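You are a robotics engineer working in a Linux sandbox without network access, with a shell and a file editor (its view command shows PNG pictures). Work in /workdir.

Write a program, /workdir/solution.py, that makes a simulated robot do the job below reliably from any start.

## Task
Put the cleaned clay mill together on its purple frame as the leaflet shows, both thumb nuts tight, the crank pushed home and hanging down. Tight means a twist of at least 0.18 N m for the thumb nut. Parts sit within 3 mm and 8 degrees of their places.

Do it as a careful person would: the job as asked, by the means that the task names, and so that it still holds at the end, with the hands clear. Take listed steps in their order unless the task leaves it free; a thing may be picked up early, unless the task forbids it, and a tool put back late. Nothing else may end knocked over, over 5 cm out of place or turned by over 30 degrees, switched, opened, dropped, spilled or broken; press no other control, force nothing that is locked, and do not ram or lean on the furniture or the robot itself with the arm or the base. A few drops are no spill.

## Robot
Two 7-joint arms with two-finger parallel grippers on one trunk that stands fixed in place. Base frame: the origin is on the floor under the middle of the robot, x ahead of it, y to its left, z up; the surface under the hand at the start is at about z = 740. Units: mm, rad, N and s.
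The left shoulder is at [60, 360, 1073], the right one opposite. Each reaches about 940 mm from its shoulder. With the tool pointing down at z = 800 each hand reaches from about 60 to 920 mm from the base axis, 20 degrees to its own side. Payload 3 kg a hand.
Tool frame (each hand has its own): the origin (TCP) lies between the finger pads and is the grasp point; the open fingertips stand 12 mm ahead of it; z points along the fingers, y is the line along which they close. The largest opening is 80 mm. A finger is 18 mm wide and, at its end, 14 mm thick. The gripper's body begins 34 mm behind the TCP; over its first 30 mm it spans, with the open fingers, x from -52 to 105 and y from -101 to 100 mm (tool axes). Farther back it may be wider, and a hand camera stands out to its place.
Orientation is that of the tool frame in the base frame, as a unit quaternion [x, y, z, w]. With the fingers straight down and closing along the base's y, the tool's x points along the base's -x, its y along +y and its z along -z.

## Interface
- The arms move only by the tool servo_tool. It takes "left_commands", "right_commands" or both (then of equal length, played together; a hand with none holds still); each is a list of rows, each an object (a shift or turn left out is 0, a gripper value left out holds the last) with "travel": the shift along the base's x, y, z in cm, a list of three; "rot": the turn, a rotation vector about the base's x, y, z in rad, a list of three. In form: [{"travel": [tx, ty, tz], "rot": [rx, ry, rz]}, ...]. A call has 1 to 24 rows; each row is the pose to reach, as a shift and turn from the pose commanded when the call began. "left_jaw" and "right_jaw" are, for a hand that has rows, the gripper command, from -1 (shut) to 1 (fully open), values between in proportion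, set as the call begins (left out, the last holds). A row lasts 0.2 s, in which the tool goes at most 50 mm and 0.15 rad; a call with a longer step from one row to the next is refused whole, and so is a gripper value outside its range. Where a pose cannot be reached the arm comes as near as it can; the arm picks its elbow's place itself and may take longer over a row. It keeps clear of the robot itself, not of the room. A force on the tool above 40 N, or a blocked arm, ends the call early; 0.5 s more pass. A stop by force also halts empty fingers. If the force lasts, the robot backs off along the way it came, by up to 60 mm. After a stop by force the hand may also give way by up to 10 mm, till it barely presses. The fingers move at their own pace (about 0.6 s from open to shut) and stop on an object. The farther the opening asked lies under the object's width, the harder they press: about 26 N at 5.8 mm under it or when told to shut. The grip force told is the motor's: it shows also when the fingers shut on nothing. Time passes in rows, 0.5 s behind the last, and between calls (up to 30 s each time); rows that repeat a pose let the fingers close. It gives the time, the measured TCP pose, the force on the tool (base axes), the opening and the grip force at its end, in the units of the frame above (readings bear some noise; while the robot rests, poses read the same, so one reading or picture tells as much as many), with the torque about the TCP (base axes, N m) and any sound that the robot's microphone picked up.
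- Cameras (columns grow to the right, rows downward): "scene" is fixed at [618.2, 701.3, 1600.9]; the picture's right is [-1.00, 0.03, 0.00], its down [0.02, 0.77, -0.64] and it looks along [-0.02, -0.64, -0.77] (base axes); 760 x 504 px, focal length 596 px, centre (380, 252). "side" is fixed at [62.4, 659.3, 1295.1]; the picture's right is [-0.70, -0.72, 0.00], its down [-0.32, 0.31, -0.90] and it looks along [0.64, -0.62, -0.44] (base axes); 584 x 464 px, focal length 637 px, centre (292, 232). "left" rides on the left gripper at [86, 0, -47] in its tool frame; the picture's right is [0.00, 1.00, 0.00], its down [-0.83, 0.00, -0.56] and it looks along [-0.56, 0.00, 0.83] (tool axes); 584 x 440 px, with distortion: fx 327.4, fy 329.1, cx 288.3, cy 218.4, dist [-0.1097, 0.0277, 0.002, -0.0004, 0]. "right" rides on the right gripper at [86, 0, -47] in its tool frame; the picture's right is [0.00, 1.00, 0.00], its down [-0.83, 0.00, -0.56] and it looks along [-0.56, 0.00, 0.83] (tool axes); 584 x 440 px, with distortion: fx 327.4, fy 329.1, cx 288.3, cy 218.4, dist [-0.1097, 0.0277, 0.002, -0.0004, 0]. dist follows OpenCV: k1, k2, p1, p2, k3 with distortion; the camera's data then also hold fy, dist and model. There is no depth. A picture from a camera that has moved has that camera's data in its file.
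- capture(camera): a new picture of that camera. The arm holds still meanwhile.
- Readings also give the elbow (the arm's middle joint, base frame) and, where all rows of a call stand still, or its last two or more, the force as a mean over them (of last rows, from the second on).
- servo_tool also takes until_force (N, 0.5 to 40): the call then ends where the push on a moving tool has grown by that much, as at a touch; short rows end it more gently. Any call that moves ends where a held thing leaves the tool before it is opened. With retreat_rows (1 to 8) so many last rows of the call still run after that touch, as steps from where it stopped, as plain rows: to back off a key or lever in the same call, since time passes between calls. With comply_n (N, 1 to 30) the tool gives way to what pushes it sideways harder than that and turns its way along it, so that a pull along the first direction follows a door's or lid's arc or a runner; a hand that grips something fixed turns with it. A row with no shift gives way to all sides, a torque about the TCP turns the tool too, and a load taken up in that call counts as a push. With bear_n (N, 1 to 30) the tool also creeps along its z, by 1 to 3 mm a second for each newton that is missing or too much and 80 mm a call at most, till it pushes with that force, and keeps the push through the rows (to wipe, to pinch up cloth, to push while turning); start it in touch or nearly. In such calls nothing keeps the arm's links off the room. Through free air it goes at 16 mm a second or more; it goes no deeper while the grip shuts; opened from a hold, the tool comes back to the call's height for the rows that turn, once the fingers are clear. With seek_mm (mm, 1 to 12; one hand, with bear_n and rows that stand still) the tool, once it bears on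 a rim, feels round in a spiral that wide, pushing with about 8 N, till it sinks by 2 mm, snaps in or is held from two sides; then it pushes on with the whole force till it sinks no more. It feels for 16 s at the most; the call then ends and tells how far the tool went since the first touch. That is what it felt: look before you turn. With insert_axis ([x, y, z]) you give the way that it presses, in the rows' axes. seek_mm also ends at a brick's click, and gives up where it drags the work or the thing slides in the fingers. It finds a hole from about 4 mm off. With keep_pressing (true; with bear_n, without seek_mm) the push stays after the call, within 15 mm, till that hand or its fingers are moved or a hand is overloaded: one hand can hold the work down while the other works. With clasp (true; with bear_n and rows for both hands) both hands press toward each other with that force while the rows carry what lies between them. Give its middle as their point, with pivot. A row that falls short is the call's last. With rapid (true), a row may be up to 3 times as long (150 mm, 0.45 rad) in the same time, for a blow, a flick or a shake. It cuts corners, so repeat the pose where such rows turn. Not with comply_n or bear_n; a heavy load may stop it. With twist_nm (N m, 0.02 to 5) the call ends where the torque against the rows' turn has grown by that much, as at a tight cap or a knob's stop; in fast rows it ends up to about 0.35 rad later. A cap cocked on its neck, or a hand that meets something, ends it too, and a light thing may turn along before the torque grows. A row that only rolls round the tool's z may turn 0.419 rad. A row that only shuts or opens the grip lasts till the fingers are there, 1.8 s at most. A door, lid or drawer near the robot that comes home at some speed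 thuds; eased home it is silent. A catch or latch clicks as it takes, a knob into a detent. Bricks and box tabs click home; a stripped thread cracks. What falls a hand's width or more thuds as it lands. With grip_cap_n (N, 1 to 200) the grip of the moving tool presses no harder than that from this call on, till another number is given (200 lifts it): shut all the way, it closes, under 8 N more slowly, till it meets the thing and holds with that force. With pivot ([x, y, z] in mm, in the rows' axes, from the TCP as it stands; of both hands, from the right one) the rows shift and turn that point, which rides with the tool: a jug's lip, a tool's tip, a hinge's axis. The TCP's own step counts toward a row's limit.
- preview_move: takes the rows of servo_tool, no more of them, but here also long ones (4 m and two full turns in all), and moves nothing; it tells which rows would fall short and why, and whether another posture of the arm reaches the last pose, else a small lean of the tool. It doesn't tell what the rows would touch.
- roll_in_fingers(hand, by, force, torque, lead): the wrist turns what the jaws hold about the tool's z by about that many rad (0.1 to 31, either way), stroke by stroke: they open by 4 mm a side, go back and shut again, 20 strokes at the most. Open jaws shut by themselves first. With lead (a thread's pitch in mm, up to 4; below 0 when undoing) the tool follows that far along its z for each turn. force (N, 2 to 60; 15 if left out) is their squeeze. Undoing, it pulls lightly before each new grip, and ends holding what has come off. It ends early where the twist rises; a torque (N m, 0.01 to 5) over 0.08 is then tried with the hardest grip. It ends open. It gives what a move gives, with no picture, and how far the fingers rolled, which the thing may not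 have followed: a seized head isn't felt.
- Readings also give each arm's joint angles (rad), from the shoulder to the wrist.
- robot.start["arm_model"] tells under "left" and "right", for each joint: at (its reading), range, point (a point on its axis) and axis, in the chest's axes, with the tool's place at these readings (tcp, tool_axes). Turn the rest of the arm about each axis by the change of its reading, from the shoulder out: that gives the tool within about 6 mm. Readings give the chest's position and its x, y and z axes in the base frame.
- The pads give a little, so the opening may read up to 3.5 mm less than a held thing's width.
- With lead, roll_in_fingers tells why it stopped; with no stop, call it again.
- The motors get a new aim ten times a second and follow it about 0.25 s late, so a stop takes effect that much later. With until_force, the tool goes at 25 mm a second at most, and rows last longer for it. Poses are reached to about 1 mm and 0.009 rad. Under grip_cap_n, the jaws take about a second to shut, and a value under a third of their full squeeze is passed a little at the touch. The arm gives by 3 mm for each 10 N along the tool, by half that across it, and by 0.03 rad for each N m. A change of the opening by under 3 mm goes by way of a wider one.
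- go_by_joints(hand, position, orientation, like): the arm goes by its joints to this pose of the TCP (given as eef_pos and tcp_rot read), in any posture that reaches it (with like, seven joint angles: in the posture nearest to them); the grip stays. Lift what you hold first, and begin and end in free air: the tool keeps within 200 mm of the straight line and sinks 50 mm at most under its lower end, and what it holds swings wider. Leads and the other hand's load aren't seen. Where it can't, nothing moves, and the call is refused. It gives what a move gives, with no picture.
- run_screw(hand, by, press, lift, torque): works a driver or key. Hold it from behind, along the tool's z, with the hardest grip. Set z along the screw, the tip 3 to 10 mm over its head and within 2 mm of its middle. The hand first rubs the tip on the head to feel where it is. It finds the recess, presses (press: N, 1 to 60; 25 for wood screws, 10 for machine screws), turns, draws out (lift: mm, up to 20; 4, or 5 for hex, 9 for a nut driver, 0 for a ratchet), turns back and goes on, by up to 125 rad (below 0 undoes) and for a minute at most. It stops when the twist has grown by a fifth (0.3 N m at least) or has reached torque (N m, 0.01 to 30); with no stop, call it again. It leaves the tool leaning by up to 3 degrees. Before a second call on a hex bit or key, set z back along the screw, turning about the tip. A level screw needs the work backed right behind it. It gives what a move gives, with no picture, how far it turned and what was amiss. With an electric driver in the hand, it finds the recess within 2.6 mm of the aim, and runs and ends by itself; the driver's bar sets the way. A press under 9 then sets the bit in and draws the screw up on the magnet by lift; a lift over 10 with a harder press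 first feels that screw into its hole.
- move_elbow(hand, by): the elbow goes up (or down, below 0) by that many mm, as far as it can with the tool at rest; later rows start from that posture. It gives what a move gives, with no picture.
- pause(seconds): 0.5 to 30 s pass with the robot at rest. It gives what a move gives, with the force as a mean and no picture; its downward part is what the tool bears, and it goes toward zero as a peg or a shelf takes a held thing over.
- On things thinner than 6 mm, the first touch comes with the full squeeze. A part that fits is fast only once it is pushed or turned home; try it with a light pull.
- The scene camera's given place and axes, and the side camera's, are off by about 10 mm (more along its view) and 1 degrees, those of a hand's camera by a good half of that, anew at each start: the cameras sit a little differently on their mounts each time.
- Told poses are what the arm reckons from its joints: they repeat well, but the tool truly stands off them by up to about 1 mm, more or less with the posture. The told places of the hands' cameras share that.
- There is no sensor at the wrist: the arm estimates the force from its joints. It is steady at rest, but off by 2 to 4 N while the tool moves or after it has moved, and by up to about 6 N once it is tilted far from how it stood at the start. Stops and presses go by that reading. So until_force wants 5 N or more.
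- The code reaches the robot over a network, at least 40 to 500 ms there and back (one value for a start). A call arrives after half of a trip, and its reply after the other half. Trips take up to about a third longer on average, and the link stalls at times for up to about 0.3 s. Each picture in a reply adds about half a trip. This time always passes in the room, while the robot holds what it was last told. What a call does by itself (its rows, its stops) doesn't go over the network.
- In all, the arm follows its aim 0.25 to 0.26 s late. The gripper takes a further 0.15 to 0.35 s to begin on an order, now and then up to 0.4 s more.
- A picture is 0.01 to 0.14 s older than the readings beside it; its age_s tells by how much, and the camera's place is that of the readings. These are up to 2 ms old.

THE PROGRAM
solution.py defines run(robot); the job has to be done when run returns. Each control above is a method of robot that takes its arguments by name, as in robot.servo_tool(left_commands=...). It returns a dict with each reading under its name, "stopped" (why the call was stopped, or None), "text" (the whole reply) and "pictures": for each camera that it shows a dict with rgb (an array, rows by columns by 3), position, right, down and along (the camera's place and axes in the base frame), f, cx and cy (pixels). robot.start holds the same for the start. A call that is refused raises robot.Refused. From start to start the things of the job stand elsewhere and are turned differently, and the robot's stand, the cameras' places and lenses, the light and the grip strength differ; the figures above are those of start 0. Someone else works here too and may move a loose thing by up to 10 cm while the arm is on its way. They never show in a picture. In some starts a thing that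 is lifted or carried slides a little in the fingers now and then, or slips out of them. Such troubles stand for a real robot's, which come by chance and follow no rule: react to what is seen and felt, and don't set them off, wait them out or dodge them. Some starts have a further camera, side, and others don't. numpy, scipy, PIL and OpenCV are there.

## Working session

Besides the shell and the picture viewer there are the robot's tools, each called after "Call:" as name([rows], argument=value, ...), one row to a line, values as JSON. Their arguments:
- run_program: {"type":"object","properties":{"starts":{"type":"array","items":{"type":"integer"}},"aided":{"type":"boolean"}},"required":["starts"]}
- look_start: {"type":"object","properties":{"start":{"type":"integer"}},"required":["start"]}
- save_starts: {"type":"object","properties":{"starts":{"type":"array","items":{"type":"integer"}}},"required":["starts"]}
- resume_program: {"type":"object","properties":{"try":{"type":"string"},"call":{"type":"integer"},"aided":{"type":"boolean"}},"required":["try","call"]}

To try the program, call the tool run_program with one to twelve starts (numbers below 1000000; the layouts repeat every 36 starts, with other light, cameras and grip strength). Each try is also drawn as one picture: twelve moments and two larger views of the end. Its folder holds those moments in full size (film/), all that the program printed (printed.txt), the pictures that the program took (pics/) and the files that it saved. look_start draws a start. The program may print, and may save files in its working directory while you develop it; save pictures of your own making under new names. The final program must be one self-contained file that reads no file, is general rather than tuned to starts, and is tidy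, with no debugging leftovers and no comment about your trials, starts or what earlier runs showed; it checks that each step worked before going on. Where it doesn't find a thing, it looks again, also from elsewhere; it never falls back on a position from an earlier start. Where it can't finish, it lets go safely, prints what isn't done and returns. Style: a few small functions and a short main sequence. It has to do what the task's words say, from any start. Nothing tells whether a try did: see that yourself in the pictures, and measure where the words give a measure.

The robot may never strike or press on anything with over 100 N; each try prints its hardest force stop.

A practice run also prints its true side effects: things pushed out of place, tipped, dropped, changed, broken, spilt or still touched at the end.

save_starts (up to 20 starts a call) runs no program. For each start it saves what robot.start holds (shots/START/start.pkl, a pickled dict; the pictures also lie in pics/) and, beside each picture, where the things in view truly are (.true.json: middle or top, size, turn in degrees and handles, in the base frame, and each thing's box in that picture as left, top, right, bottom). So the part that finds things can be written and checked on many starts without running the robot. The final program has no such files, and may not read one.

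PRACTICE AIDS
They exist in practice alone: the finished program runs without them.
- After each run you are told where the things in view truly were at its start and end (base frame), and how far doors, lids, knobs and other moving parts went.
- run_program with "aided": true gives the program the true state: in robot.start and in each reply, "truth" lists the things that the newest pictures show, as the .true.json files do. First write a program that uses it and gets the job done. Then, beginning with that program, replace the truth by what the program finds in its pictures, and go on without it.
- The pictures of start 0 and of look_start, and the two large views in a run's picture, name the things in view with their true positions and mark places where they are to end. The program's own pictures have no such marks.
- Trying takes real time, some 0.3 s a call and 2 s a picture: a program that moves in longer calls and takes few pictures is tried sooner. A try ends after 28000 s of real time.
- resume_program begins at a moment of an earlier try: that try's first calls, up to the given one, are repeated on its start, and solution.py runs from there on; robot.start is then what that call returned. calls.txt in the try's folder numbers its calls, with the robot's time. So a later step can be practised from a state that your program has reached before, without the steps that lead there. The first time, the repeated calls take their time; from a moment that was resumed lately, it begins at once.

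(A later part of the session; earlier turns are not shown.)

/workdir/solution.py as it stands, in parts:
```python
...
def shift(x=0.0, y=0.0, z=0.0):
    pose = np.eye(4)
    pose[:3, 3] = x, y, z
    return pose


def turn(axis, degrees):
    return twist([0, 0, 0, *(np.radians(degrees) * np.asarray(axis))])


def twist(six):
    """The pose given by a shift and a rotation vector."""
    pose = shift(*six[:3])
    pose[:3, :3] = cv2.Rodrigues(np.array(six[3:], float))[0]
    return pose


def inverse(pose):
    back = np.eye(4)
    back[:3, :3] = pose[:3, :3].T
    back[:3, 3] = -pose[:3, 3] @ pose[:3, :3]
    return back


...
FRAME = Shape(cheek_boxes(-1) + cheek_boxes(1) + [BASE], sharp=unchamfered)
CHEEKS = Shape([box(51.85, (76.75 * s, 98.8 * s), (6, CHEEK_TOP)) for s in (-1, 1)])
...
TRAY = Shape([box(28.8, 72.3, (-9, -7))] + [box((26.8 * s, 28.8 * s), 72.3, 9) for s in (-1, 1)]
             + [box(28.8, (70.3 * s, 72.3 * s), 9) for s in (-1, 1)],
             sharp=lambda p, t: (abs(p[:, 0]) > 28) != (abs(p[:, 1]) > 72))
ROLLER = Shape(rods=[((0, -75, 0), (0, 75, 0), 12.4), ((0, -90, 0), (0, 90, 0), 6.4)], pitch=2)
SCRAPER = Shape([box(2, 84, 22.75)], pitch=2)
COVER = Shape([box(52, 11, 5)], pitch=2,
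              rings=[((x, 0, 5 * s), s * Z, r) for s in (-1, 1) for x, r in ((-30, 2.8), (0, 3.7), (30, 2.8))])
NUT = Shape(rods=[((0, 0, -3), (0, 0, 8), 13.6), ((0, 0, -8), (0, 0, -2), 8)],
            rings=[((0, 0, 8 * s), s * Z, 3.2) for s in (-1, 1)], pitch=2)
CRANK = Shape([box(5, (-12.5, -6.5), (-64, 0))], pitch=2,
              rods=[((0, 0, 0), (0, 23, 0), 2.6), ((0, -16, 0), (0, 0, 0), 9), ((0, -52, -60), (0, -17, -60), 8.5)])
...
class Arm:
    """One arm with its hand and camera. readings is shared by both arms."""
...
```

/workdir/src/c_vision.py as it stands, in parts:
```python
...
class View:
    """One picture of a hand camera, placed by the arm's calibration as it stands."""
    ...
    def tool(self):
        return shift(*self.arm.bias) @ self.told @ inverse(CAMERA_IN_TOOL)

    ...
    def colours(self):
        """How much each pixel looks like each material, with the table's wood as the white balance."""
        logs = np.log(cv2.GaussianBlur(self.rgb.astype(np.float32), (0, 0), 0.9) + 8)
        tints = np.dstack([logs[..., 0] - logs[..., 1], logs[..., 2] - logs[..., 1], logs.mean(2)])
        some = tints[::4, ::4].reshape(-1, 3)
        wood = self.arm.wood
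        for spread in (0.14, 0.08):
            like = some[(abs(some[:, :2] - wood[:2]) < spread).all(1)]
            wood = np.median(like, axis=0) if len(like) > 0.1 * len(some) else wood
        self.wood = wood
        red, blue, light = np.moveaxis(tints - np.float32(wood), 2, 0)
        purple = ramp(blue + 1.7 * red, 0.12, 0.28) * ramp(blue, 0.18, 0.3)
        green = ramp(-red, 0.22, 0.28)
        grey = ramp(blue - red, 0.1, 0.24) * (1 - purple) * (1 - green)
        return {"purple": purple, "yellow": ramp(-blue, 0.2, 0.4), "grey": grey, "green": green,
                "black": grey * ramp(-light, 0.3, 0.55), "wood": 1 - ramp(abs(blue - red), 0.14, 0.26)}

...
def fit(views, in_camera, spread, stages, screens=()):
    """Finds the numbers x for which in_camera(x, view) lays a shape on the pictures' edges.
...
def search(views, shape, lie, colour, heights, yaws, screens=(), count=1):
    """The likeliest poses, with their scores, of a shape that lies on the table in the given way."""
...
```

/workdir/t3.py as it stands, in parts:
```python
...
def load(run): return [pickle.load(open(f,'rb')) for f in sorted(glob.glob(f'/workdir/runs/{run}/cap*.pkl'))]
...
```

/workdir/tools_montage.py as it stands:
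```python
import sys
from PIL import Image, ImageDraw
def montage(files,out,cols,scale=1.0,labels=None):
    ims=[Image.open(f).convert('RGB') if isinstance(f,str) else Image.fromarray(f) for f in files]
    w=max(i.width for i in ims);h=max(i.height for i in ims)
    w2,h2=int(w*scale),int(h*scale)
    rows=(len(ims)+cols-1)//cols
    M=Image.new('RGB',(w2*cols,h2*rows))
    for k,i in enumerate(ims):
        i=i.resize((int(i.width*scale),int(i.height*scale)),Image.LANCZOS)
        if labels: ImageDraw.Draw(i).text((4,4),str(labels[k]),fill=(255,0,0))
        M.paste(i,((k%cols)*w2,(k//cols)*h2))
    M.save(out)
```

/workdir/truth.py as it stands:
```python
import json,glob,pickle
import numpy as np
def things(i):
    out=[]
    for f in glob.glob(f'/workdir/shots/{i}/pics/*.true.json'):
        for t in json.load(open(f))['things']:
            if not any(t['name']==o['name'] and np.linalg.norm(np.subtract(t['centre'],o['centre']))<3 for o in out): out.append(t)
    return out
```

Call:
run_program(starts=[0,2,3,7,9,16,19,21,24,25,33,34])

```text
start 0: the program ran to its end; ended at 35 s after 23 calls; force stops 0; side effects: none; picture: runs/007_start0/film.png
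truly, at the start (base frame, mm): steel roller middle [652.0, 289.0, 763.0], turned -170.0 degrees; scraper plate middle [551.0, 271.0, 771.0], turned -80.0 degrees; bearing cover middle [930.0, -205.0, 745.0], turned -131.0 degrees; steel roller middle [708.0, 298.0, 763.0], turned 10.0 degrees; scraper plate middle [595.0, 278.0, 771.0], turned -80.0 degrees; bearing cover middle [508.0, 57.0, 745.0], turned 123.0 degrees; catch tray middle [825.0, -174.0, 749.0], turned -88.0 degrees; crank handle middle [583.0, -164.0, 749.0], turned -87.0 degrees; thumb nut middle [698.0, -183.0, 748.0], turned -123.0 degrees; thumb nut middle [667.0, -237.0, 748.0], turned 81.0 degrees; drying rest middle [630.0, 285.0, 750.0], turned -80.0 degrees; black daisy bead middle [625.0, -417.0, 759.0], turned 127.0 degrees; pink round bead middle [685.0, -394.0, 756.0], turned -159.0 degrees; pen blank middle [795.0, -405.0, 822.0], turned -90.0 degrees; yellow drum bead middle [685.0, -440.0, 757.0], turned 164.0 degrees; silver end cap middle [625.0, -463.0, 756.0], turned 90.0 degrees
truly, at the end (base frame, mm): steel roller middle [652.0, 289.0, 763.0], turned -170.0 degrees; scraper plate middle [551.0, 271.0, 771.0], turned -80.0 degrees; bearing cover middle [930.0, -205.0, 745.0], turned -131.0 degrees; steel roller middle [708.0, 298.0, 763.0], turned 10.0 degrees; scraper plate middle [595.0, 278.0, 771.0], turned -80.0 degrees; bearing cover middle [508.0, 57.0, 745.0], turned 123.0 degrees; catch tray middle [825.0, -174.0, 749.0], turned -88.0 degrees; crank handle middle [583.0, -164.0, 749.0], turned -87.0 degrees; thumb nut middle [698.0, -183.0, 748.0], turned -123.0 degrees; thumb nut middle [667.0, -237.0, 748.0], turned 81.0 degrees; leaflet middle [888.0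, 144.0, 873.0], turned -82.0 degrees; drying rest middle [630.0, 285.0, 750.0], turned -80.0 degrees
[704.  -2. 740.] 0.6070937

start 2: the program ran to its end; ended at 36 s after 23 calls; force stops 0; side effects: none; picture: runs/007_start2/film.png
truly, at the start (base frame, mm): steel roller middle [726.0, 230.0, 763.0], turned 170.0 degrees; scraper plate middle [624.0, 248.0, 771.0], turned -100.0 degrees; bearing cover middle [614.0, -130.0, 745.0], turned 34.0 degrees; steel roller middle [782.0, 220.0, 763.0], turned -10.0 degrees; scraper plate middle [669.0, 240.0, 771.0], turned -100.0 degrees; bearing cover middle [766.0, -346.0, 745.0], turned -104.0 degrees; catch tray middle [935.0, -334.0, 749.0], turned 24.0 degrees; crank handle middle [575.0, -257.0, 749.0], turned -55.0 degrees; thumb nut middle [820.0, -210.0, 748.0], turned 149.0 degrees; thumb nut middle [504.0, 8.0, 748.0], turned -167.0 degrees; drying rest middle [704.0, 234.0, 750.0], turned -100.0 degrees; black daisy bead middle [675.0, -467.0, 759.0], turned 127.0 degrees; pink round bead middle [735.0, -444.0, 756.0], turned -159.0 degrees; bead board middle [705.0, -490.0, 748.0], turned -90.0 degrees; yellow drum bead middle [735.0, -490.0, 757.0], turned 164.0 degrees; silver end cap middle [675.0, -513.0, 756.0], turned 90.0 degrees
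truly, at the end (base frame, mm): steel roller middle [726.0, 230.0, 763.0], turned 170.0 degrees; scraper plate middle [624.0, 248.0, 771.0], turned -100.0 degrees; bearing cover middle [614.0, -130.0, 745.0], turned 34.0 degrees; steel roller middle [782.0, 220.0, 763.0], turned -10.0 degrees; scraper plate middle [669.0, 240.0, 771.0], turned -100.0 degrees; bearing cover middle [766.0, -346.0, 745.0], turned -104.0 degrees; catch tray middle [935.0, -334.0, 749.0], turned 24.0 degrees; crank handle middle [575.0, -257.0, 749.0], turned -55.0 degrees; thumb nut middle [820.0, -210.0, 748.0], turned 149.0 degrees; thumb nut middle [504.0, 8.0, 748.0], turned -167.0 degrees; leaflet middle [966.0, 67.0, 873.0], turned -88.0 degrees; drying rest middle [704.0, 234.0, 750.0], turned -100.0 degrees
[754. -54. 740.] 0.49853417

start 3: the program ran to its end; ended at 41 s after 23 calls; force stops 0; side effects: none; picture: runs/007_start3/film.png
truly, at the start (base frame, mm): steel roller middle [675.0, 341.0, 763.0], turned -145.0 degrees; scraper plate middle [591.0, 282.0, 771.0], turned -55.0 degrees; bearing cover middle [782.0, -137.0, 745.0], turned 172.0 degrees; steel roller middle [722.0, 374.0, 763.0], turned 35.0 degrees; scraper plate middle [628.0, 308.0, 771.0], turned -55.0 degrees; bearing cover middle [573.0, 9.0, 745.0], turned 22.0 degrees; catch tray middle [914.0, -160.0, 749.0], turned 177.0 degrees; crank handle middle [599.0, -127.0, 749.0], turned -95.0 degrees; thumb nut middle [482.0, 90.0, 748.0], turned 53.0 degrees; thumb nut middle [449.0, -53.0, 748.0], turned -66.0 degrees; black daisy bead middle [625.0, -317.0, 759.0], turned 127.0 degrees; pink round bead middle [685.0, -294.0, 756.0], turned -159.0 degrees; yellow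 drum bead middle [685.0, -340.0, 757.0], turned 164.0 degrees; bead board middle [655.0, -340.0, 748.0], turned -90.0 degrees; silver end cap middle [625.0, -363.0, 756.0], turned 90.0 degrees; pen blank middle [795.0, -305.0, 822.0], turned -90.0 degrees
truly, at the end (base frame, mm): steel roller middle [675.0, 341.0, 763.0], turned -145.0 degrees; scraper plate middle [591.0, 282.0, 771.0], turned -55.0 degrees; bearing cover middle [782.0, -137.0, 745.0], turned 172.0 degrees; steel roller middle [722.0, 374.0, 763.0], turned 35.0 degrees; scraper plate middle [628.0, 308.0, 771.0], turned -55.0 degrees; bearing cover middle [573.0, 9.0, 745.0], turned 22.0 degrees; catch tray middle [914.0, -160.0, 749.0], turned 177.0 degrees; crank handle middle [599.0, -127.0, 749.0], turned -95.0 degrees; thumb nut middle [482.0, 90.0, 748.0], turned 53.0 degrees; thumb nut middle [449.0, -53.0, 748.0], turned -66.0 degrees; leaflet middle [902.0, 194.0, 873.0], turned -91.0 degrees; drying rest middle [657.0, 328.0, 750.0], turned -55.0 degrees
[704. 100. 740.] 0.5976778

start 7: the program ran to its end; ended at 44 s after 23 calls; force stops 0; side effects: none; picture: runs/007_start7/film.png
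truly, at the start (base frame, mm): steel roller middle [755.0, 225.0, 763.0], turned 165.0 degrees; scraper plate middle [656.0, 253.0, 771.0], turned -105.0 degrees; bearing cover middle [856.0, -37.0, 745.0], turned -168.0 degrees; steel roller middle [810.0, 210.0, 763.0], turned -15.0 degrees; scraper plate middle [699.0, 241.0, 771.0], turned -105.0 degrees; bearing cover middle [831.0, -274.0, 745.0], turned -58.0 degrees; catch tray middle [818.0, -184.0, 749.0], turned 2.0 degrees; crank handle middle [597.0, -118.0, 749.0], turned -68.0 degrees; thumb nut middle [545.0, 238.0, 748.0], turned -32.0 degrees; thumb nut middle [444.0, -139.0, 748.0], turned -158.0 degrees; black daisy bead middle [675.0, -417.0, 759.0], turned 127.0 degrees; pink round bead middle [735.0, -394.0, 756.0], turned -159.0 degrees; silver end cap middle [675.0, -463.0, 756.0], turned 90.0 degrees; yellow drum bead middle [735.0, -440.0, 757.0], turned 164.0 degrees; pen blank middle [845.0, -405.0, 822.0], turned -90.0 degrees; bead board middle [705.0, -440.0, 748.0], turned -90.0 degrees
truly, at the end (base frame, mm): steel roller middle [755.0, 225.0, 763.0], turned 165.0 degrees; scraper plate middle [656.0, 253.0, 771.0], turned -105.0 degrees; bearing cover middle [856.0, -37.0, 745.0], turned -168.0 degrees; steel roller middle [810.0, 210.0, 763.0], turned -15.0 degrees; scraper plate middle [699.0, 241.0, 771.0], turned -105.0 degrees; bearing cover middle [831.0, -274.0, 745.0], turned -58.0 degrees; catch tray middle [818.0, -184.0, 749.0], turned 2.0 degrees; crank handle middle [597.0, -118.0, 749.0], turned -68.0 degrees; thumb nut middle [545.0, 238.0, 748.0], turned -32.0 degrees; thumb nut middle [444.0, -139.0, 748.0], turned -158.0 degrees; leaflet middle [996.0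, 137.0, 873.0], turned -91.0 degrees; drying rest middle [734.0, 231.0, 750.0], turned -105.0 degrees
[756.   0. 740.] 0.53852856

start 9: the program ran to its end; ended at 42 s after 23 calls; force stops 0; side effects: none; picture: runs/007_start9/film.png
truly, at the start (base frame, mm): steel roller middle [649.0, 352.0, 763.0], turned 172.0 degrees; scraper plate middle [547.0, 365.0, 771.0], turned -98.0 degrees; bearing cover middle [557.0, 29.0, 745.0], turned 21.0 degrees; steel roller middle [705.0, 344.0, 763.0], turned -8.0 degrees; scraper plate middle [591.0, 359.0, 771.0], turned -98.0 degrees; bearing cover middle [797.0, -93.0, 745.0], turned 6.0 degrees; catch tray middle [915.0, -187.0, 749.0], turned -178.0 degrees; crank handle middle [604.0, -139.0, 749.0], turned -116.0 degrees; thumb nut middle [611.0, 158.0, 748.0], turned 167.0 degrees; thumb nut middle [803.0, -210.0, 748.0], turned -8.0 degrees; drying rest middle [626.0, 355.0, 750.0], turned -98.0 degrees; black daisy bead middle [675.0, -317.0, 759.0], turned 127.0 degrees; pink round bead middle [735.0, -294.0, 756.0], turned -159.0 degrees; silver end cap middle [675.0, -363.0, 756.0], turned 90.0 degrees
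truly, at the end (base frame, mm): steel roller middle [649.0, 352.0, 763.0], turned 172.0 degrees; scraper plate middle [547.0, 365.0, 771.0], turned -98.0 degrees; bearing cover middle [557.0, 29.0, 745.0], turned 21.0 degrees; steel roller middle [705.0, 344.0, 763.0], turned -8.0 degrees; scraper plate middle [591.0, 359.0, 771.0], turned -98.0 degrees; bearing cover middle [797.0, -93.0, 745.0], turned 6.0 degrees; catch tray middle [915.0, -187.0, 749.0], turned -178.0 degrees; crank handle middle [604.0, -139.0, 749.0], turned -116.0 degrees; thumb nut middle [611.0, 158.0, 748.0], turned 167.0 degrees; thumb nut middle [803.0, -210.0, 748.0], turned -8.0 degrees; leaflet middle [976.0, 146.0, 873.0], turned -89.0 degrees; drying rest middle [626.0, 355.0, 750.0], turned -98.0 degrees
[752.  96. 740.] 0.6131217

start 16: the program ran to its end; ended at 39 s after 23 calls; force stops 0; side effects: none; picture: runs/007_start16/film.png
truly, at the start (base frame, mm): steel roller middle [703.0, 154.0, 763.0], turned 160.0 degrees; scraper plate middle [606.0, 189.0, 771.0], turned -110.0 degrees; bearing cover middle [396.0, -268.0, 745.0], turned -69.0 degrees; steel roller middle [757.0, 135.0, 763.0], turned -20.0 degrees; scraper plate middle [649.0, 173.0, 771.0], turned -110.0 degrees; bearing cover middle [780.0, -310.0, 745.0], turned 30.0 degrees; catch tray middle [944.0, -308.0, 749.0], turned 154.0 degrees; crank handle middle [621.0, -287.0, 749.0], turned -75.0 degrees; thumb nut middle [577.0, -55.0, 748.0], turned 77.0 degrees; thumb nut middle [587.0, -392.0, 748.0], turned 162.0 degrees; drying rest middle [682.0, 161.0, 750.0], turned -110.0 degrees
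truly, at the end (base frame, mm): steel roller middle [703.0, 154.0, 763.0], turned 160.0 degrees; scraper plate middle [606.0, 189.0, 771.0], turned -110.0 degrees; bearing cover middle [396.0, -268.0, 745.0], turned -69.0 degrees; steel roller middle [757.0, 135.0, 763.0], turned -20.0 degrees; scraper plate middle [649.0, 173.0, 771.0], turned -110.0 degrees; bearing cover middle [780.0, -310.0, 745.0], turned 30.0 degrees; catch tray middle [944.0, -308.0, 749.0], turned 154.0 degrees; crank handle middle [621.0, -287.0, 749.0], turned -75.0 degrees; thumb nut middle [577.0, -55.0, 748.0], turned 77.0 degrees; thumb nut middle [587.0, -392.0, 748.0], turned 162.0 degrees; leaflet middle [919.0, 9.0, 873.0], turned -91.0 degrees; drying rest middle [682.0, 161.0, 750.0], turned -110.0 degrees
[704. -90. 740.] 0.680913

start 19: the program ran to its end; ended at 43 s after 23 calls; force stops 0; side effects: none; picture: runs/007_start19/film.png
truly, at the start (base frame, mm): steel roller middle [714.0, 229.0, 763.0], turned -180.0 degrees; scraper plate middle [611.0, 229.0, 771.0], turned -90.0 degrees; bearing cover middle [779.0, -251.0, 745.0], turned 52.0 degrees; steel roller middle [771.0, 230.0, 763.0], turned 0.0 degrees; scraper plate middle [656.0, 229.0, 771.0], turned -90.0 degrees; bearing cover middle [561.0, 12.0, 745.0], turned -113.0 degrees; catch tray middle [528.0, -132.0, 749.0], turned -170.0 degrees; crank handle middle [542.0, -252.0, 749.0], turned -104.0 degrees; thumb nut middle [485.0, 97.0, 748.0], turned -52.0 degrees; thumb nut middle [799.0, 51.0, 748.0], turned -131.0 degrees; drying rest middle [691.0, 229.0, 750.0], turned -90.0 degrees; black daisy bead middle [625.0, -417.0, 759.0], turned 127.0 degrees; pink round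 bead middle [685.0, -394.0, 756.0], turned -159.0 degrees; silver end cap middle [625.0, -463.0, 756.0], turned 90.0 degrees; bead board middle [655.0, -440.0, 748.0], turned -90.0 degrees; yellow drum bead middle [685.0, -440.0, 757.0], turned 164.0 degrees
truly, at the end (base frame, mm): steel roller middle [714.0, 229.0, 763.0], turned -180.0 degrees; scraper plate middle [611.0, 229.0, 771.0], turned -90.0 degrees; bearing cover middle [779.0, -251.0, 745.0], turned 52.0 degrees; steel roller middle [771.0, 230.0, 763.0], turned 0.0 degrees; scraper plate middle [656.0, 229.0, 771.0], turned -90.0 degrees; bearing cover middle [561.0, 12.0, 745.0], turned -113.0 degrees; catch tray middle [528.0, -132.0, 749.0], turned -170.0 degrees; crank handle middle [542.0, -252.0, 749.0], turned -104.0 degrees; thumb nut middle [485.0, 97.0, 748.0], turned -52.0 degrees; thumb nut middle [799.0, 51.0, 748.0], turned -131.0 degrees; leaflet middle [942.0, 114.0, 873.0], turned -91.0 degrees; drying rest middle [691.0, 229.0, 750.0], turned -90.0 degrees
[706.   0. 740.] 0.67612743

start 21: the program ran to its end; ended at 46 s after 23 calls; force stops 0; side effects: none; picture: runs/007_start21/film.png
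truly, at the start (base frame, mm): steel roller middle [725.0, 251.0, 763.0], turned -163.0 degrees; scraper plate middle [626.0, 221.0, 771.0], turned -73.0 degrees; bearing cover middle [654.0, -244.0, 745.0], turned 71.0 degrees; steel roller middle [779.0, 267.0, 763.0], turned 17.0 degrees; scraper plate middle [669.0, 234.0, 771.0], turned -73.0 degrees; bearing cover middle [509.0, -350.0, 745.0], turned -87.0 degrees; catch tray middle [905.0, -358.0, 749.0], turned 123.0 degrees; crank handle middle [505.0, -267.0, 749.0], turned -108.0 degrees; thumb nut middle [453.0, -19.0, 748.0], turned 171.0 degrees; thumb nut middle [527.0, 73.0, 748.0], turned 161.0 degrees; black daisy bead middle [625.0, -467.0, 759.0], turned 127.0 degrees; pink round bead middle [685.0, -444.0, 756.0], turned -159.0 degrees; drying rest middle [703.0, 244.0, 750.0], turned -73.0 degrees; silver end cap middle [625.0, -513.0, 756.0], turned 90.0 degrees; yellow drum bead middle [685.0, -490.0, 757.0], turned 164.0 degrees; bead board middle [655.0, -490.0, 748.0], turned -90.0 degrees
truly, at the end (base frame, mm): steel roller middle [725.0, 251.0, 763.0], turned -163.0 degrees; scraper plate middle [626.0, 221.0, 771.0], turned -73.0 degrees; bearing cover middle [654.0, -244.0, 745.0], turned 71.0 degrees; steel roller middle [779.0, 267.0, 763.0], turned 17.0 degrees; scraper plate middle [669.0, 234.0, 771.0], turned -73.0 degrees; bearing cover middle [509.0, -350.0, 745.0], turned -87.0 degrees; catch tray middle [905.0, -358.0, 749.0], turned 123.0 degrees; crank handle middle [505.0, -267.0, 749.0], turned -108.0 degrees; thumb nut middle [453.0, -19.0, 748.0], turned 171.0 degrees; thumb nut middle [527.0, 73.0, 748.0], turned 161.0 degrees; leaflet middle [939.0, 40.0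, 873.0], turned -90.0 degrees; drying rest middle [703.0, 244.0, 750.0], turned -73.0 degrees
[706. -42. 740.] 0.6055586
left 90 None 2.0758727076433225 [[ 0.36  0.63  0.14  1.43  0.01  1.04 -1.11]] [0.87795028] [0.131, 0.663, 0.433, 1.431, -0.199, 1.058, -0.998]

start 24: the program ran to its end; ended at 38 s after 23 calls; force stops 0; side effects: none; picture: runs/007_start24/film.png
truly, at the start (base frame, mm): steel roller middle [622.0, 127.0, 763.0], turned -149.0 degrees; scraper plate middle [534.0, 75.0, 771.0], turned -59.0 degrees; bearing cover middle [755.0, -339.0, 745.0], turned 143.0 degrees; steel roller middle [671.0, 156.0, 763.0], turned 31.0 degrees; scraper plate middle [572.0, 98.0, 771.0], turned -59.0 degrees; bearing cover middle [614.0, -248.0, 745.0], turned -129.0 degrees; catch tray middle [933.0, -287.0, 749.0], turned 31.0 degrees; crank handle middle [616.0, -379.0, 749.0], turned -70.0 degrees; thumb nut middle [399.0, -274.0, 748.0], turned 69.0 degrees; thumb nut middle [570.0, -160.0, 748.0], turned -169.0 degrees; drying rest middle [603.0, 116.0, 750.0], turned -59.0 degrees; leaflet middle [902.0, 43.0, 873.0], turned -81.0 degrees; black daisy bead middle [625.0, -517.0, 759.0], turned 127.0 degrees; pink round bead middle [685.0, -494.0, 756.0], turned -159.0 degrees; silver end cap middle [625.0, -563.0, 756.0], turned 90.0 degrees; bead board middle [655.0, -540.0, 748.0], turned -90.0 degrees
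truly, at the end (base frame, mm): steel roller middle [622.0, 127.0, 763.0], turned -149.0 degrees; scraper plate middle [534.0, 75.0, 771.0], turned -59.0 degrees; bearing cover middle [755.0, -339.0, 745.0], turned 143.0 degrees; steel roller middle [671.0, 156.0, 763.0], turned 31.0 degrees; scraper plate middle [572.0, 98.0, 771.0], turned -59.0 degrees; bearing cover middle [614.0, -248.0, 745.0], turned -129.0 degrees; catch tray middle [933.0, -287.0, 749.0], turned 31.0 degrees; crank handle middle [616.0, -379.0, 749.0], turned -70.0 degrees; thumb nut middle [399.0, -274.0, 748.0], turned 69.0 degrees; thumb nut middle [570.0, -160.0, 748.0], turned -169.0 degrees; leaflet middle [902.0, 43.0, 873.0], turned -81.0 degrees; drying rest middle [603.0, 116.0, 750.0], turned -59.0 degrees
[710. -98. 740.] 0.653224

start 25: the program ran to its end; ended at 38 s after 23 calls; force stops 0; side effects: none; picture: runs/007_start25/film.png
truly, at the start (base frame, mm): steel roller middle [727.0, 271.0, 763.0], turned 176.0 degrees; scraper plate middle [624.0, 278.0, 771.0], turned -94.0 degrees; bearing cover middle [576.0, -76.0, 745.0], turned 140.0 degrees; steel roller middle [783.0, 267.0, 763.0], turned -4.0 degrees; scraper plate middle [669.0, 275.0, 771.0], turned -94.0 degrees; bearing cover middle [717.0, -196.0, 745.0], turned 71.0 degrees; catch tray middle [927.0, -181.0, 749.0], turned -61.0 degrees; crank handle middle [639.0, -298.0, 749.0], turned -73.0 degrees; thumb nut middle [595.0, 69.0, 748.0], turned 152.0 degrees; thumb nut middle [511.0, 83.0, 748.0], turned 77.0 degrees; drying rest middle [704.0, 273.0, 750.0], turned -94.0 degrees; pink round bead middle [685.0, -394.0, 756.0], turned -159.0 degrees; pen blank middle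 [795.0, -405.0, 822.0], turned -90.0 degrees; black daisy bead middle [625.0, -417.0, 759.0], turned 127.0 degrees; leaflet middle [935.0, 139.0, 873.0], turned -88.0 degrees; yellow drum bead middle [685.0, -440.0, 757.0], turned 164.0 degrees
truly, at the end (base frame, mm): steel roller middle [727.0, 271.0, 763.0], turned 176.0 degrees; scraper plate middle [624.0, 278.0, 771.0], turned -94.0 degrees; bearing cover middle [576.0, -76.0, 745.0], turned 140.0 degrees; steel roller middle [783.0, 267.0, 763.0], turned -4.0 degrees; scraper plate middle [669.0, 275.0, 771.0], turned -94.0 degrees; bearing cover middle [717.0, -196.0, 745.0], turned 71.0 degrees; catch tray middle [927.0, -181.0, 749.0], turned -61.0 degrees; crank handle middle [639.0, -298.0, 749.0], turned -73.0 degrees; thumb nut middle [595.0, 69.0, 748.0], turned 152.0 degrees; thumb nut middle [511.0, 83.0, 748.0], turned 77.0 degrees; leaflet middle [935.0, 139.0, 873.0], turned -88.0 degrees; drying rest middle [704.0, 273.0, 750.0], turned -94.0 degrees
[706.   0. 740.] 0.6715955

start 33: the program ran to its end; ended at 38 s after 23 calls; force stops 0; side effects: none; picture: runs/007_start33/film.png
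truly, at the start (base frame, mm): steel roller middle [653.0, 223.0, 763.0], turned -156.0 degrees; scraper plate middle [559.0, 181.0, 771.0], turned -66.0 degrees; bearing cover middle [721.0, -169.0, 745.0], turned -27.0 degrees; steel roller middle [705.0, 246.0, 763.0], turned 24.0 degrees; scraper plate middle [600.0, 199.0, 771.0], turned -66.0 degrees; bearing cover middle [827.0, -195.0, 745.0], turned 142.0 degrees; catch tray middle [517.0, -16.0, 749.0], turned -14.0 degrees; crank handle middle [590.0, -215.0, 749.0], turned -127.0 degrees; thumb nut middle [795.0, 124.0, 748.0], turned -48.0 degrees; thumb nut middle [803.0, -52.0, 748.0], turned -67.0 degrees; drying rest middle [632.0, 213.0, 750.0], turned -66.0 degrees
truly, at the end (base frame, mm): steel roller middle [653.0, 223.0, 763.0], turned -156.0 degrees; scraper plate middle [559.0, 181.0, 771.0], turned -66.0 degrees; bearing cover middle [721.0, -169.0, 745.0], turned -27.0 degrees; steel roller middle [705.0, 246.0, 763.0], turned 24.0 degrees; scraper plate middle [600.0, 199.0, 771.0], turned -66.0 degrees; bearing cover middle [827.0, -195.0, 745.0], turned 142.0 degrees; catch tray middle [517.0, -16.0, 749.0], turned -14.0 degrees; crank handle middle [590.0, -215.0, 749.0], turned -127.0 degrees; thumb nut middle [795.0, 124.0, 748.0], turned -48.0 degrees; thumb nut middle [803.0, -52.0, 748.0], turned -67.0 degrees; leaflet middle [943.0, 112.0, 873.0], turned -91.0 degrees; drying rest middle [632.0, 213.0, 750.0], turned -66.0 degrees; pink round bead middle [685.0, -394.0, 756.0], turned -159.0 degrees
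[716.  -6. 740.] 0.67943543

start 34: the program ran to its end; ended at 41 s after 23 calls; force stops 0; side effects: none; picture: runs/007_start34/film.png
truly, at the start (base frame, mm): steel roller middle [634.0, 161.0, 763.0], turned -146.0 degrees; scraper plate middle [549.0, 104.0, 771.0], turned -56.0 degrees; bearing cover middle [665.0, -228.0, 745.0], turned 108.0 degrees; steel roller middle [681.0, 193.0, 763.0], turned 34.0 degrees; scraper plate middle [586.0, 129.0, 771.0], turned -56.0 degrees; bearing cover middle [378.0, -193.0, 745.0], turned -43.0 degrees; catch tray middle [930.0, -240.0, 749.0], turned -29.0 degrees; crank handle middle [645.0, -340.0, 749.0], turned -75.0 degrees; thumb nut middle [547.0, -171.0, 748.0], turned -30.0 degrees; thumb nut middle [797.0, -198.0, 748.0], turned 58.0 degrees; drying rest middle [615.0, 149.0, 750.0], turned -56.0 degrees; black daisy bead middle [625.0, -467.0, 759.0], turned 127.0 degrees; pink round bead middle [685.0, -444.0, 756.0], turned -159.0 degrees; leaflet middle [913.0, 97.0, 873.0], turned -88.0 degrees; silver end cap middle [625.0, -513.0, 756.0], turned 90.0 degrees; bead board middle [655.0, -490.0, 748.0], turned -90.0 degrees
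truly, at the end (base frame, mm): steel roller middle [634.0, 161.0, 763.0], turned -146.0 degrees; scraper plate middle [549.0, 104.0, 771.0], turned -56.0 degrees; bearing cover middle [665.0, -228.0, 745.0], turned 108.0 degrees; steel roller middle [681.0, 193.0, 763.0], turned 34.0 degrees; scraper plate middle [586.0, 129.0, 771.0], turned -56.0 degrees; bearing cover middle [378.0, -193.0, 745.0], turned -43.0 degrees; catch tray middle [930.0, -240.0, 749.0], turned -29.0 degrees; crank handle middle [645.0, -340.0, 749.0], turned -75.0 degrees; thumb nut middle [547.0, -171.0, 748.0], turned -30.0 degrees; thumb nut middle [797.0, -198.0, 748.0], turned 58.0 degrees; leaflet middle [913.0, 97.0, 873.0], turned -88.0 degrees; drying rest middle [615.0, 149.0, 750.0], turned -56.0 degrees
[706. -50. 740.] 0.56238055
```

```bash
cd /workdir
cat > src/e_workplace.py <<'E'


# ---------------------------------------------------------------- what is where

Kind = namedtuple("Kind", "name shape colour count lies heights yaws least")
HALF_TURN, FULL_TURN = range(-90, 90, 5), range(0, 360, 6)
KINDS = {kind.name: kind for kind in (
    Kind("tray", TRAY, "yellow", 1, [shift(z=9)], (9,), HALF_TURN, 0.45),
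    Kind("roller", ROLLER, "grey", 2, [shift(z=22.5)], (26,), range(-90, 90, 3), 0.3),
    Kind("scraper", SCRAPER, "grey", 2, [shift(z=30.6)], (20, 35, 50), range(-90, 90, 2), 0.2),
    Kind("cover", COVER, "purple", 2, [shift(z=5)], (6,), HALF_TURN, 0.45),
    Kind("crank", CRANK, "grey", 1, [shift(z=9) @ turn(Y, 90)], (10,), FULL_TURN, 0.5),
    Kind("nut", NUT, "black", 2, [shift(z=8)], (10,), [0], 0.6))}


class Part:
    def __init__(self, kind, pose):
        self.kind, self.pose = kind, pose


def calibrate(arm, views, frame):
    """Finds how the hand camera sits on its mount and where this arm has the frame."""
    told = {view: shift(*arm.bias) @ view.told for view in views}
    stages = [(CHEEKS, reach, "purple") for reach in (30, 15, 6)] + [(FRAME, reach, None) for reach in (3, 2, 1.5)]
    x, support = fit(views, lambda x, view: inverse(told[view] @ twist(x[:6])) @ frame @ twist(x[6:]),
                     [6, 6, 6, 0.015, 0.015, 0.015, 20, 20, 8, 0.0005, 0.0005, 0.1], stages)
    if support > 0.5:
        arm.mount, arm.frame = twist(x[:6]), frame @ twist(x[6:])
    return x, support
E
sed -i 's/"wood": 1 - ramp(abs(blue - red), 0.14, 0.26)}/"not wood": ramp(abs(blue - red), 0.14, 0.26)}/' src/c_vision.py
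cat > t6.py <<'E'
import glob,pickle,time,sys
for f in ('a_geometry','b_things','c_vision','d_arm','e_workplace'): exec(open(f'/workdir/src/{f}.py').read())
from truth import things
from tools_montage import montage
np.set_printoptions(suppress=True,linewidth=200,precision=2)
NAME={'tray':'catch tray','roller':'steel roller','scraper':'scraper plate','cover':'bearing cover','crank':'crank handle','nut':'thumb nut'}
def yaw(T): return np.degrees(np.arctan2(T[1,0],T[0,0]))
def setup(i,verbose=True):
    d=pickle.load(open(f'/workdir/shots/{i}/start.pkl','rb')); log=pickle.load(open(f'/workdir/runs/007_start{i}/log.pkl','rb'))
    arms={n:Arm(None,n,d) for n in('left','right')}
    views=[View(a,d['pictures'][a.name]) for a in arms.values()]
    for v in views: v.colours; v.arm.wood=v.wood
    for n,p,r in log:
        d.update(r); v=View(arms[n],p); views.append(v); arms[n].offsets.append(arms[n].tool[:3,3]-v.tool[:3,3])
    (f,s),=search(views[:6], CHEEKS, np.eye(4), "purple", (15, 55, 95), range(-90, 90, 5))
    for a,vs in zip(arms.values(),(views[6:9],views[9:])):
        a.bias=np.median(a.offsets,0); x,s=calibrate(a,vs,f)
        if verbose: print(i,a.name[0],x[:3],np.degrees(x[3:6]),a.frame[:3,3],'%.2f sup %.2f'%(yaw(a.frame),s),'bias',a.bias,np.std(a.offsets,0))
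    return arms,views
S=[0, 2, 3, 7, 9, 16, 19, 21, 24, 25, 33, 34]
if __name__=='__main__':
  for i in S:
    arms,views=setup(i)
E
time python3 t6.py
```

```text
0 l [ 3.13  0.72 -1.09] [-0.29  0.15 -0.03] [704.97  -0.49 738.92] -0.01 sup 0.96 bias [-0.08 -0.55  0.22] [0.21 0.45 0.32]
0 r [ 1.64 -3.67  1.83] [-0.15  0.4  -0.05] [704.84   0.22 740.46] 0.09 sup 0.96 bias [-0.69  0.03  0.61] [0.19 0.08 0.42]
2 l [ 3.75 -3.52 -0.9 ] [-0.46 -0.53 -0.47] [754.69 -50.01 740.46] -0.26 sup 0.96 bias [-0.51  0.24  0.19] [0.06 0.21 0.32]
2 r [ -4.15  -0.12 -11.87] [0.35 0.98 0.06] [755.19 -50.05 739.11] 0.25 sup 0.95 bias [0.16 0.5  0.43] [0.31 0.34 0.22]
3 l [ 0.03 -1.11 -4.52] [-0.51  0.17 -0.1 ] [705.37 100.24 740.8 ] 0.01 sup 0.98 bias [-0.66  0.16  0.12] [0.17 0.39 0.25]
3 r [-0.25 -1.04 -1.4 ] [ 0.06  0.05 -0.37] [705.5   99.91 740.87] -0.15 sup 0.96 bias [0.27 1.09 0.51] [0.24 0.32 0.25]
7 l [ 0.67 -2.85 -7.78] [-0.08  0.09  0.98] [754.66  -0.49 740.73] -0.27 sup 0.96 bias [-0.2  -0.6   0.01] [0.3  0.21 0.14]
7 r [ 2.46 -3.35 -8.6 ] [-0.38 -0.21 -0.11] [754.98   0.26 740.73] 0.13 sup 0.97 bias [-0.36  0.24  0.04] [0.21 0.23 0.16]
9 l [ 3.68 -2.82  3.33] [-0.29  0.2   0.09] [755.05 100.66 740.3 ] 0.14 sup 0.96 bias [ 0.14 -0.1   0.12] [0.18 0.45 0.31]
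9 r [0.39 0.34 4.94] [-0.24  0.28  0.12] [754.61  99.96 741.02] -0.23 sup 0.97 bias [-0.56  0.21  0.18] [0.3  0.32 0.24]
16 l [  1.55   1.47 -12.28] [-0.18 -0.27  0.04] [ 704.16 -100.33  740.24] 0.00 sup 0.95 bias [ 0.28 -0.58  0.52] [0.28 0.49 0.41]
16 r [-7.58 -2.3   4.67] [0.24 0.39 0.48] [704.05 -98.91 741.07] 0.23 sup 0.97 bias [-0.28 -0.61  0.34] [0.4  0.16 0.22]
19 l [ 4.06  1.35 -3.61] [-0.18 -0.22 -0.08] [704.17  -0.49 741.29] 0.42 sup 0.96 bias [-0.25  0.27  0.08] [0.23 0.23 0.28]
19 r [-3.84 -5.89  1.09] [ 0.42  0.63 -0.44] [705.22  -0.19 739.42] -0.07 sup 0.96 bias [0.22 0.69 0.24] [0.18 0.14 0.12]
21 l [ -3.48  -2.4  -10.64] [ 0.05 -0.2  -0.18] [704.96 -50.14 740.3 ] 0.15 sup 0.94 bias [ 0.35 -0.05 -0.14] [0.29 0.24 0.22]
21 r [-1.04  2.3   4.6 ] [-0.04 -0.38 -0.3 ] [705.3  -50.16 740.42] 0.11 sup 0.96 bias [ 0.13 -0.92  0.2 ] [0.14 0.34 0.33]
24 l [-1.71 -1.51 -1.27] [ 0.02  0.11 -0.28] [ 704.98 -100.09  739.99] -0.05 sup 0.96 bias [-0.63  0.03  0.19] [0.14 0.41 0.22]
24 r [-0.14 -4.18  1.46] [ 0.02  0.16 -0.11] [704.82 -99.3  740.23] 0.02 sup 0.95 bias [-0.13  0.72  0.11] [0.2 0.2 0.3]
25 l [ 4.7  -1.1  -1.35] [-0.6  -0.05 -0.48] [704.91  -0.08 740.81] -0.01 sup 0.96 bias [0.42 0.36 0.39] [0.25 0.3  0.36]
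25 r [-2.58 -1.86 -5.31] [0.33 0.07 0.04] [704.29  -0.06 740.78] -0.09 sup 0.97 bias [ 0.43 -0.2   0.41] [0.28 0.33 0.37]
33 l [ 8.37 -4.82  1.23] [-0.41 -0.28  0.25] [704.65  -0.7  740.99] -0.67 sup 0.87 bias [ 0.21 -0.32  0.17] [0.37 0.2  0.45]
33 r [ -3.74 -11.74  -8.27] [ 0.36  0.94 -0.27] [705.69   0.64 738.01] 0.25 sup 0.94 bias [-0.39 -0.12  0.07] [0.19 0.3  0.38]
34 l [ 4.53  0.9  -1.55] [0.14 0.41 0.6 ] [705.09 -50.12 739.25] -0.18 sup 0.93 bias [ 0.72 -0.13  0.14] [0.18 0.36 0.72]
34 r [ 1.38 -5.8  11.96] [ 0.3  -0.14  0.76] [704.76 -50.34 739.22] -0.21 sup 0.98 bias [-0.65 -0.63  0.16] [0.37 0.28 0.16]
real	0m25.668s
user	0m25.122s
sys	0m1.052s
```

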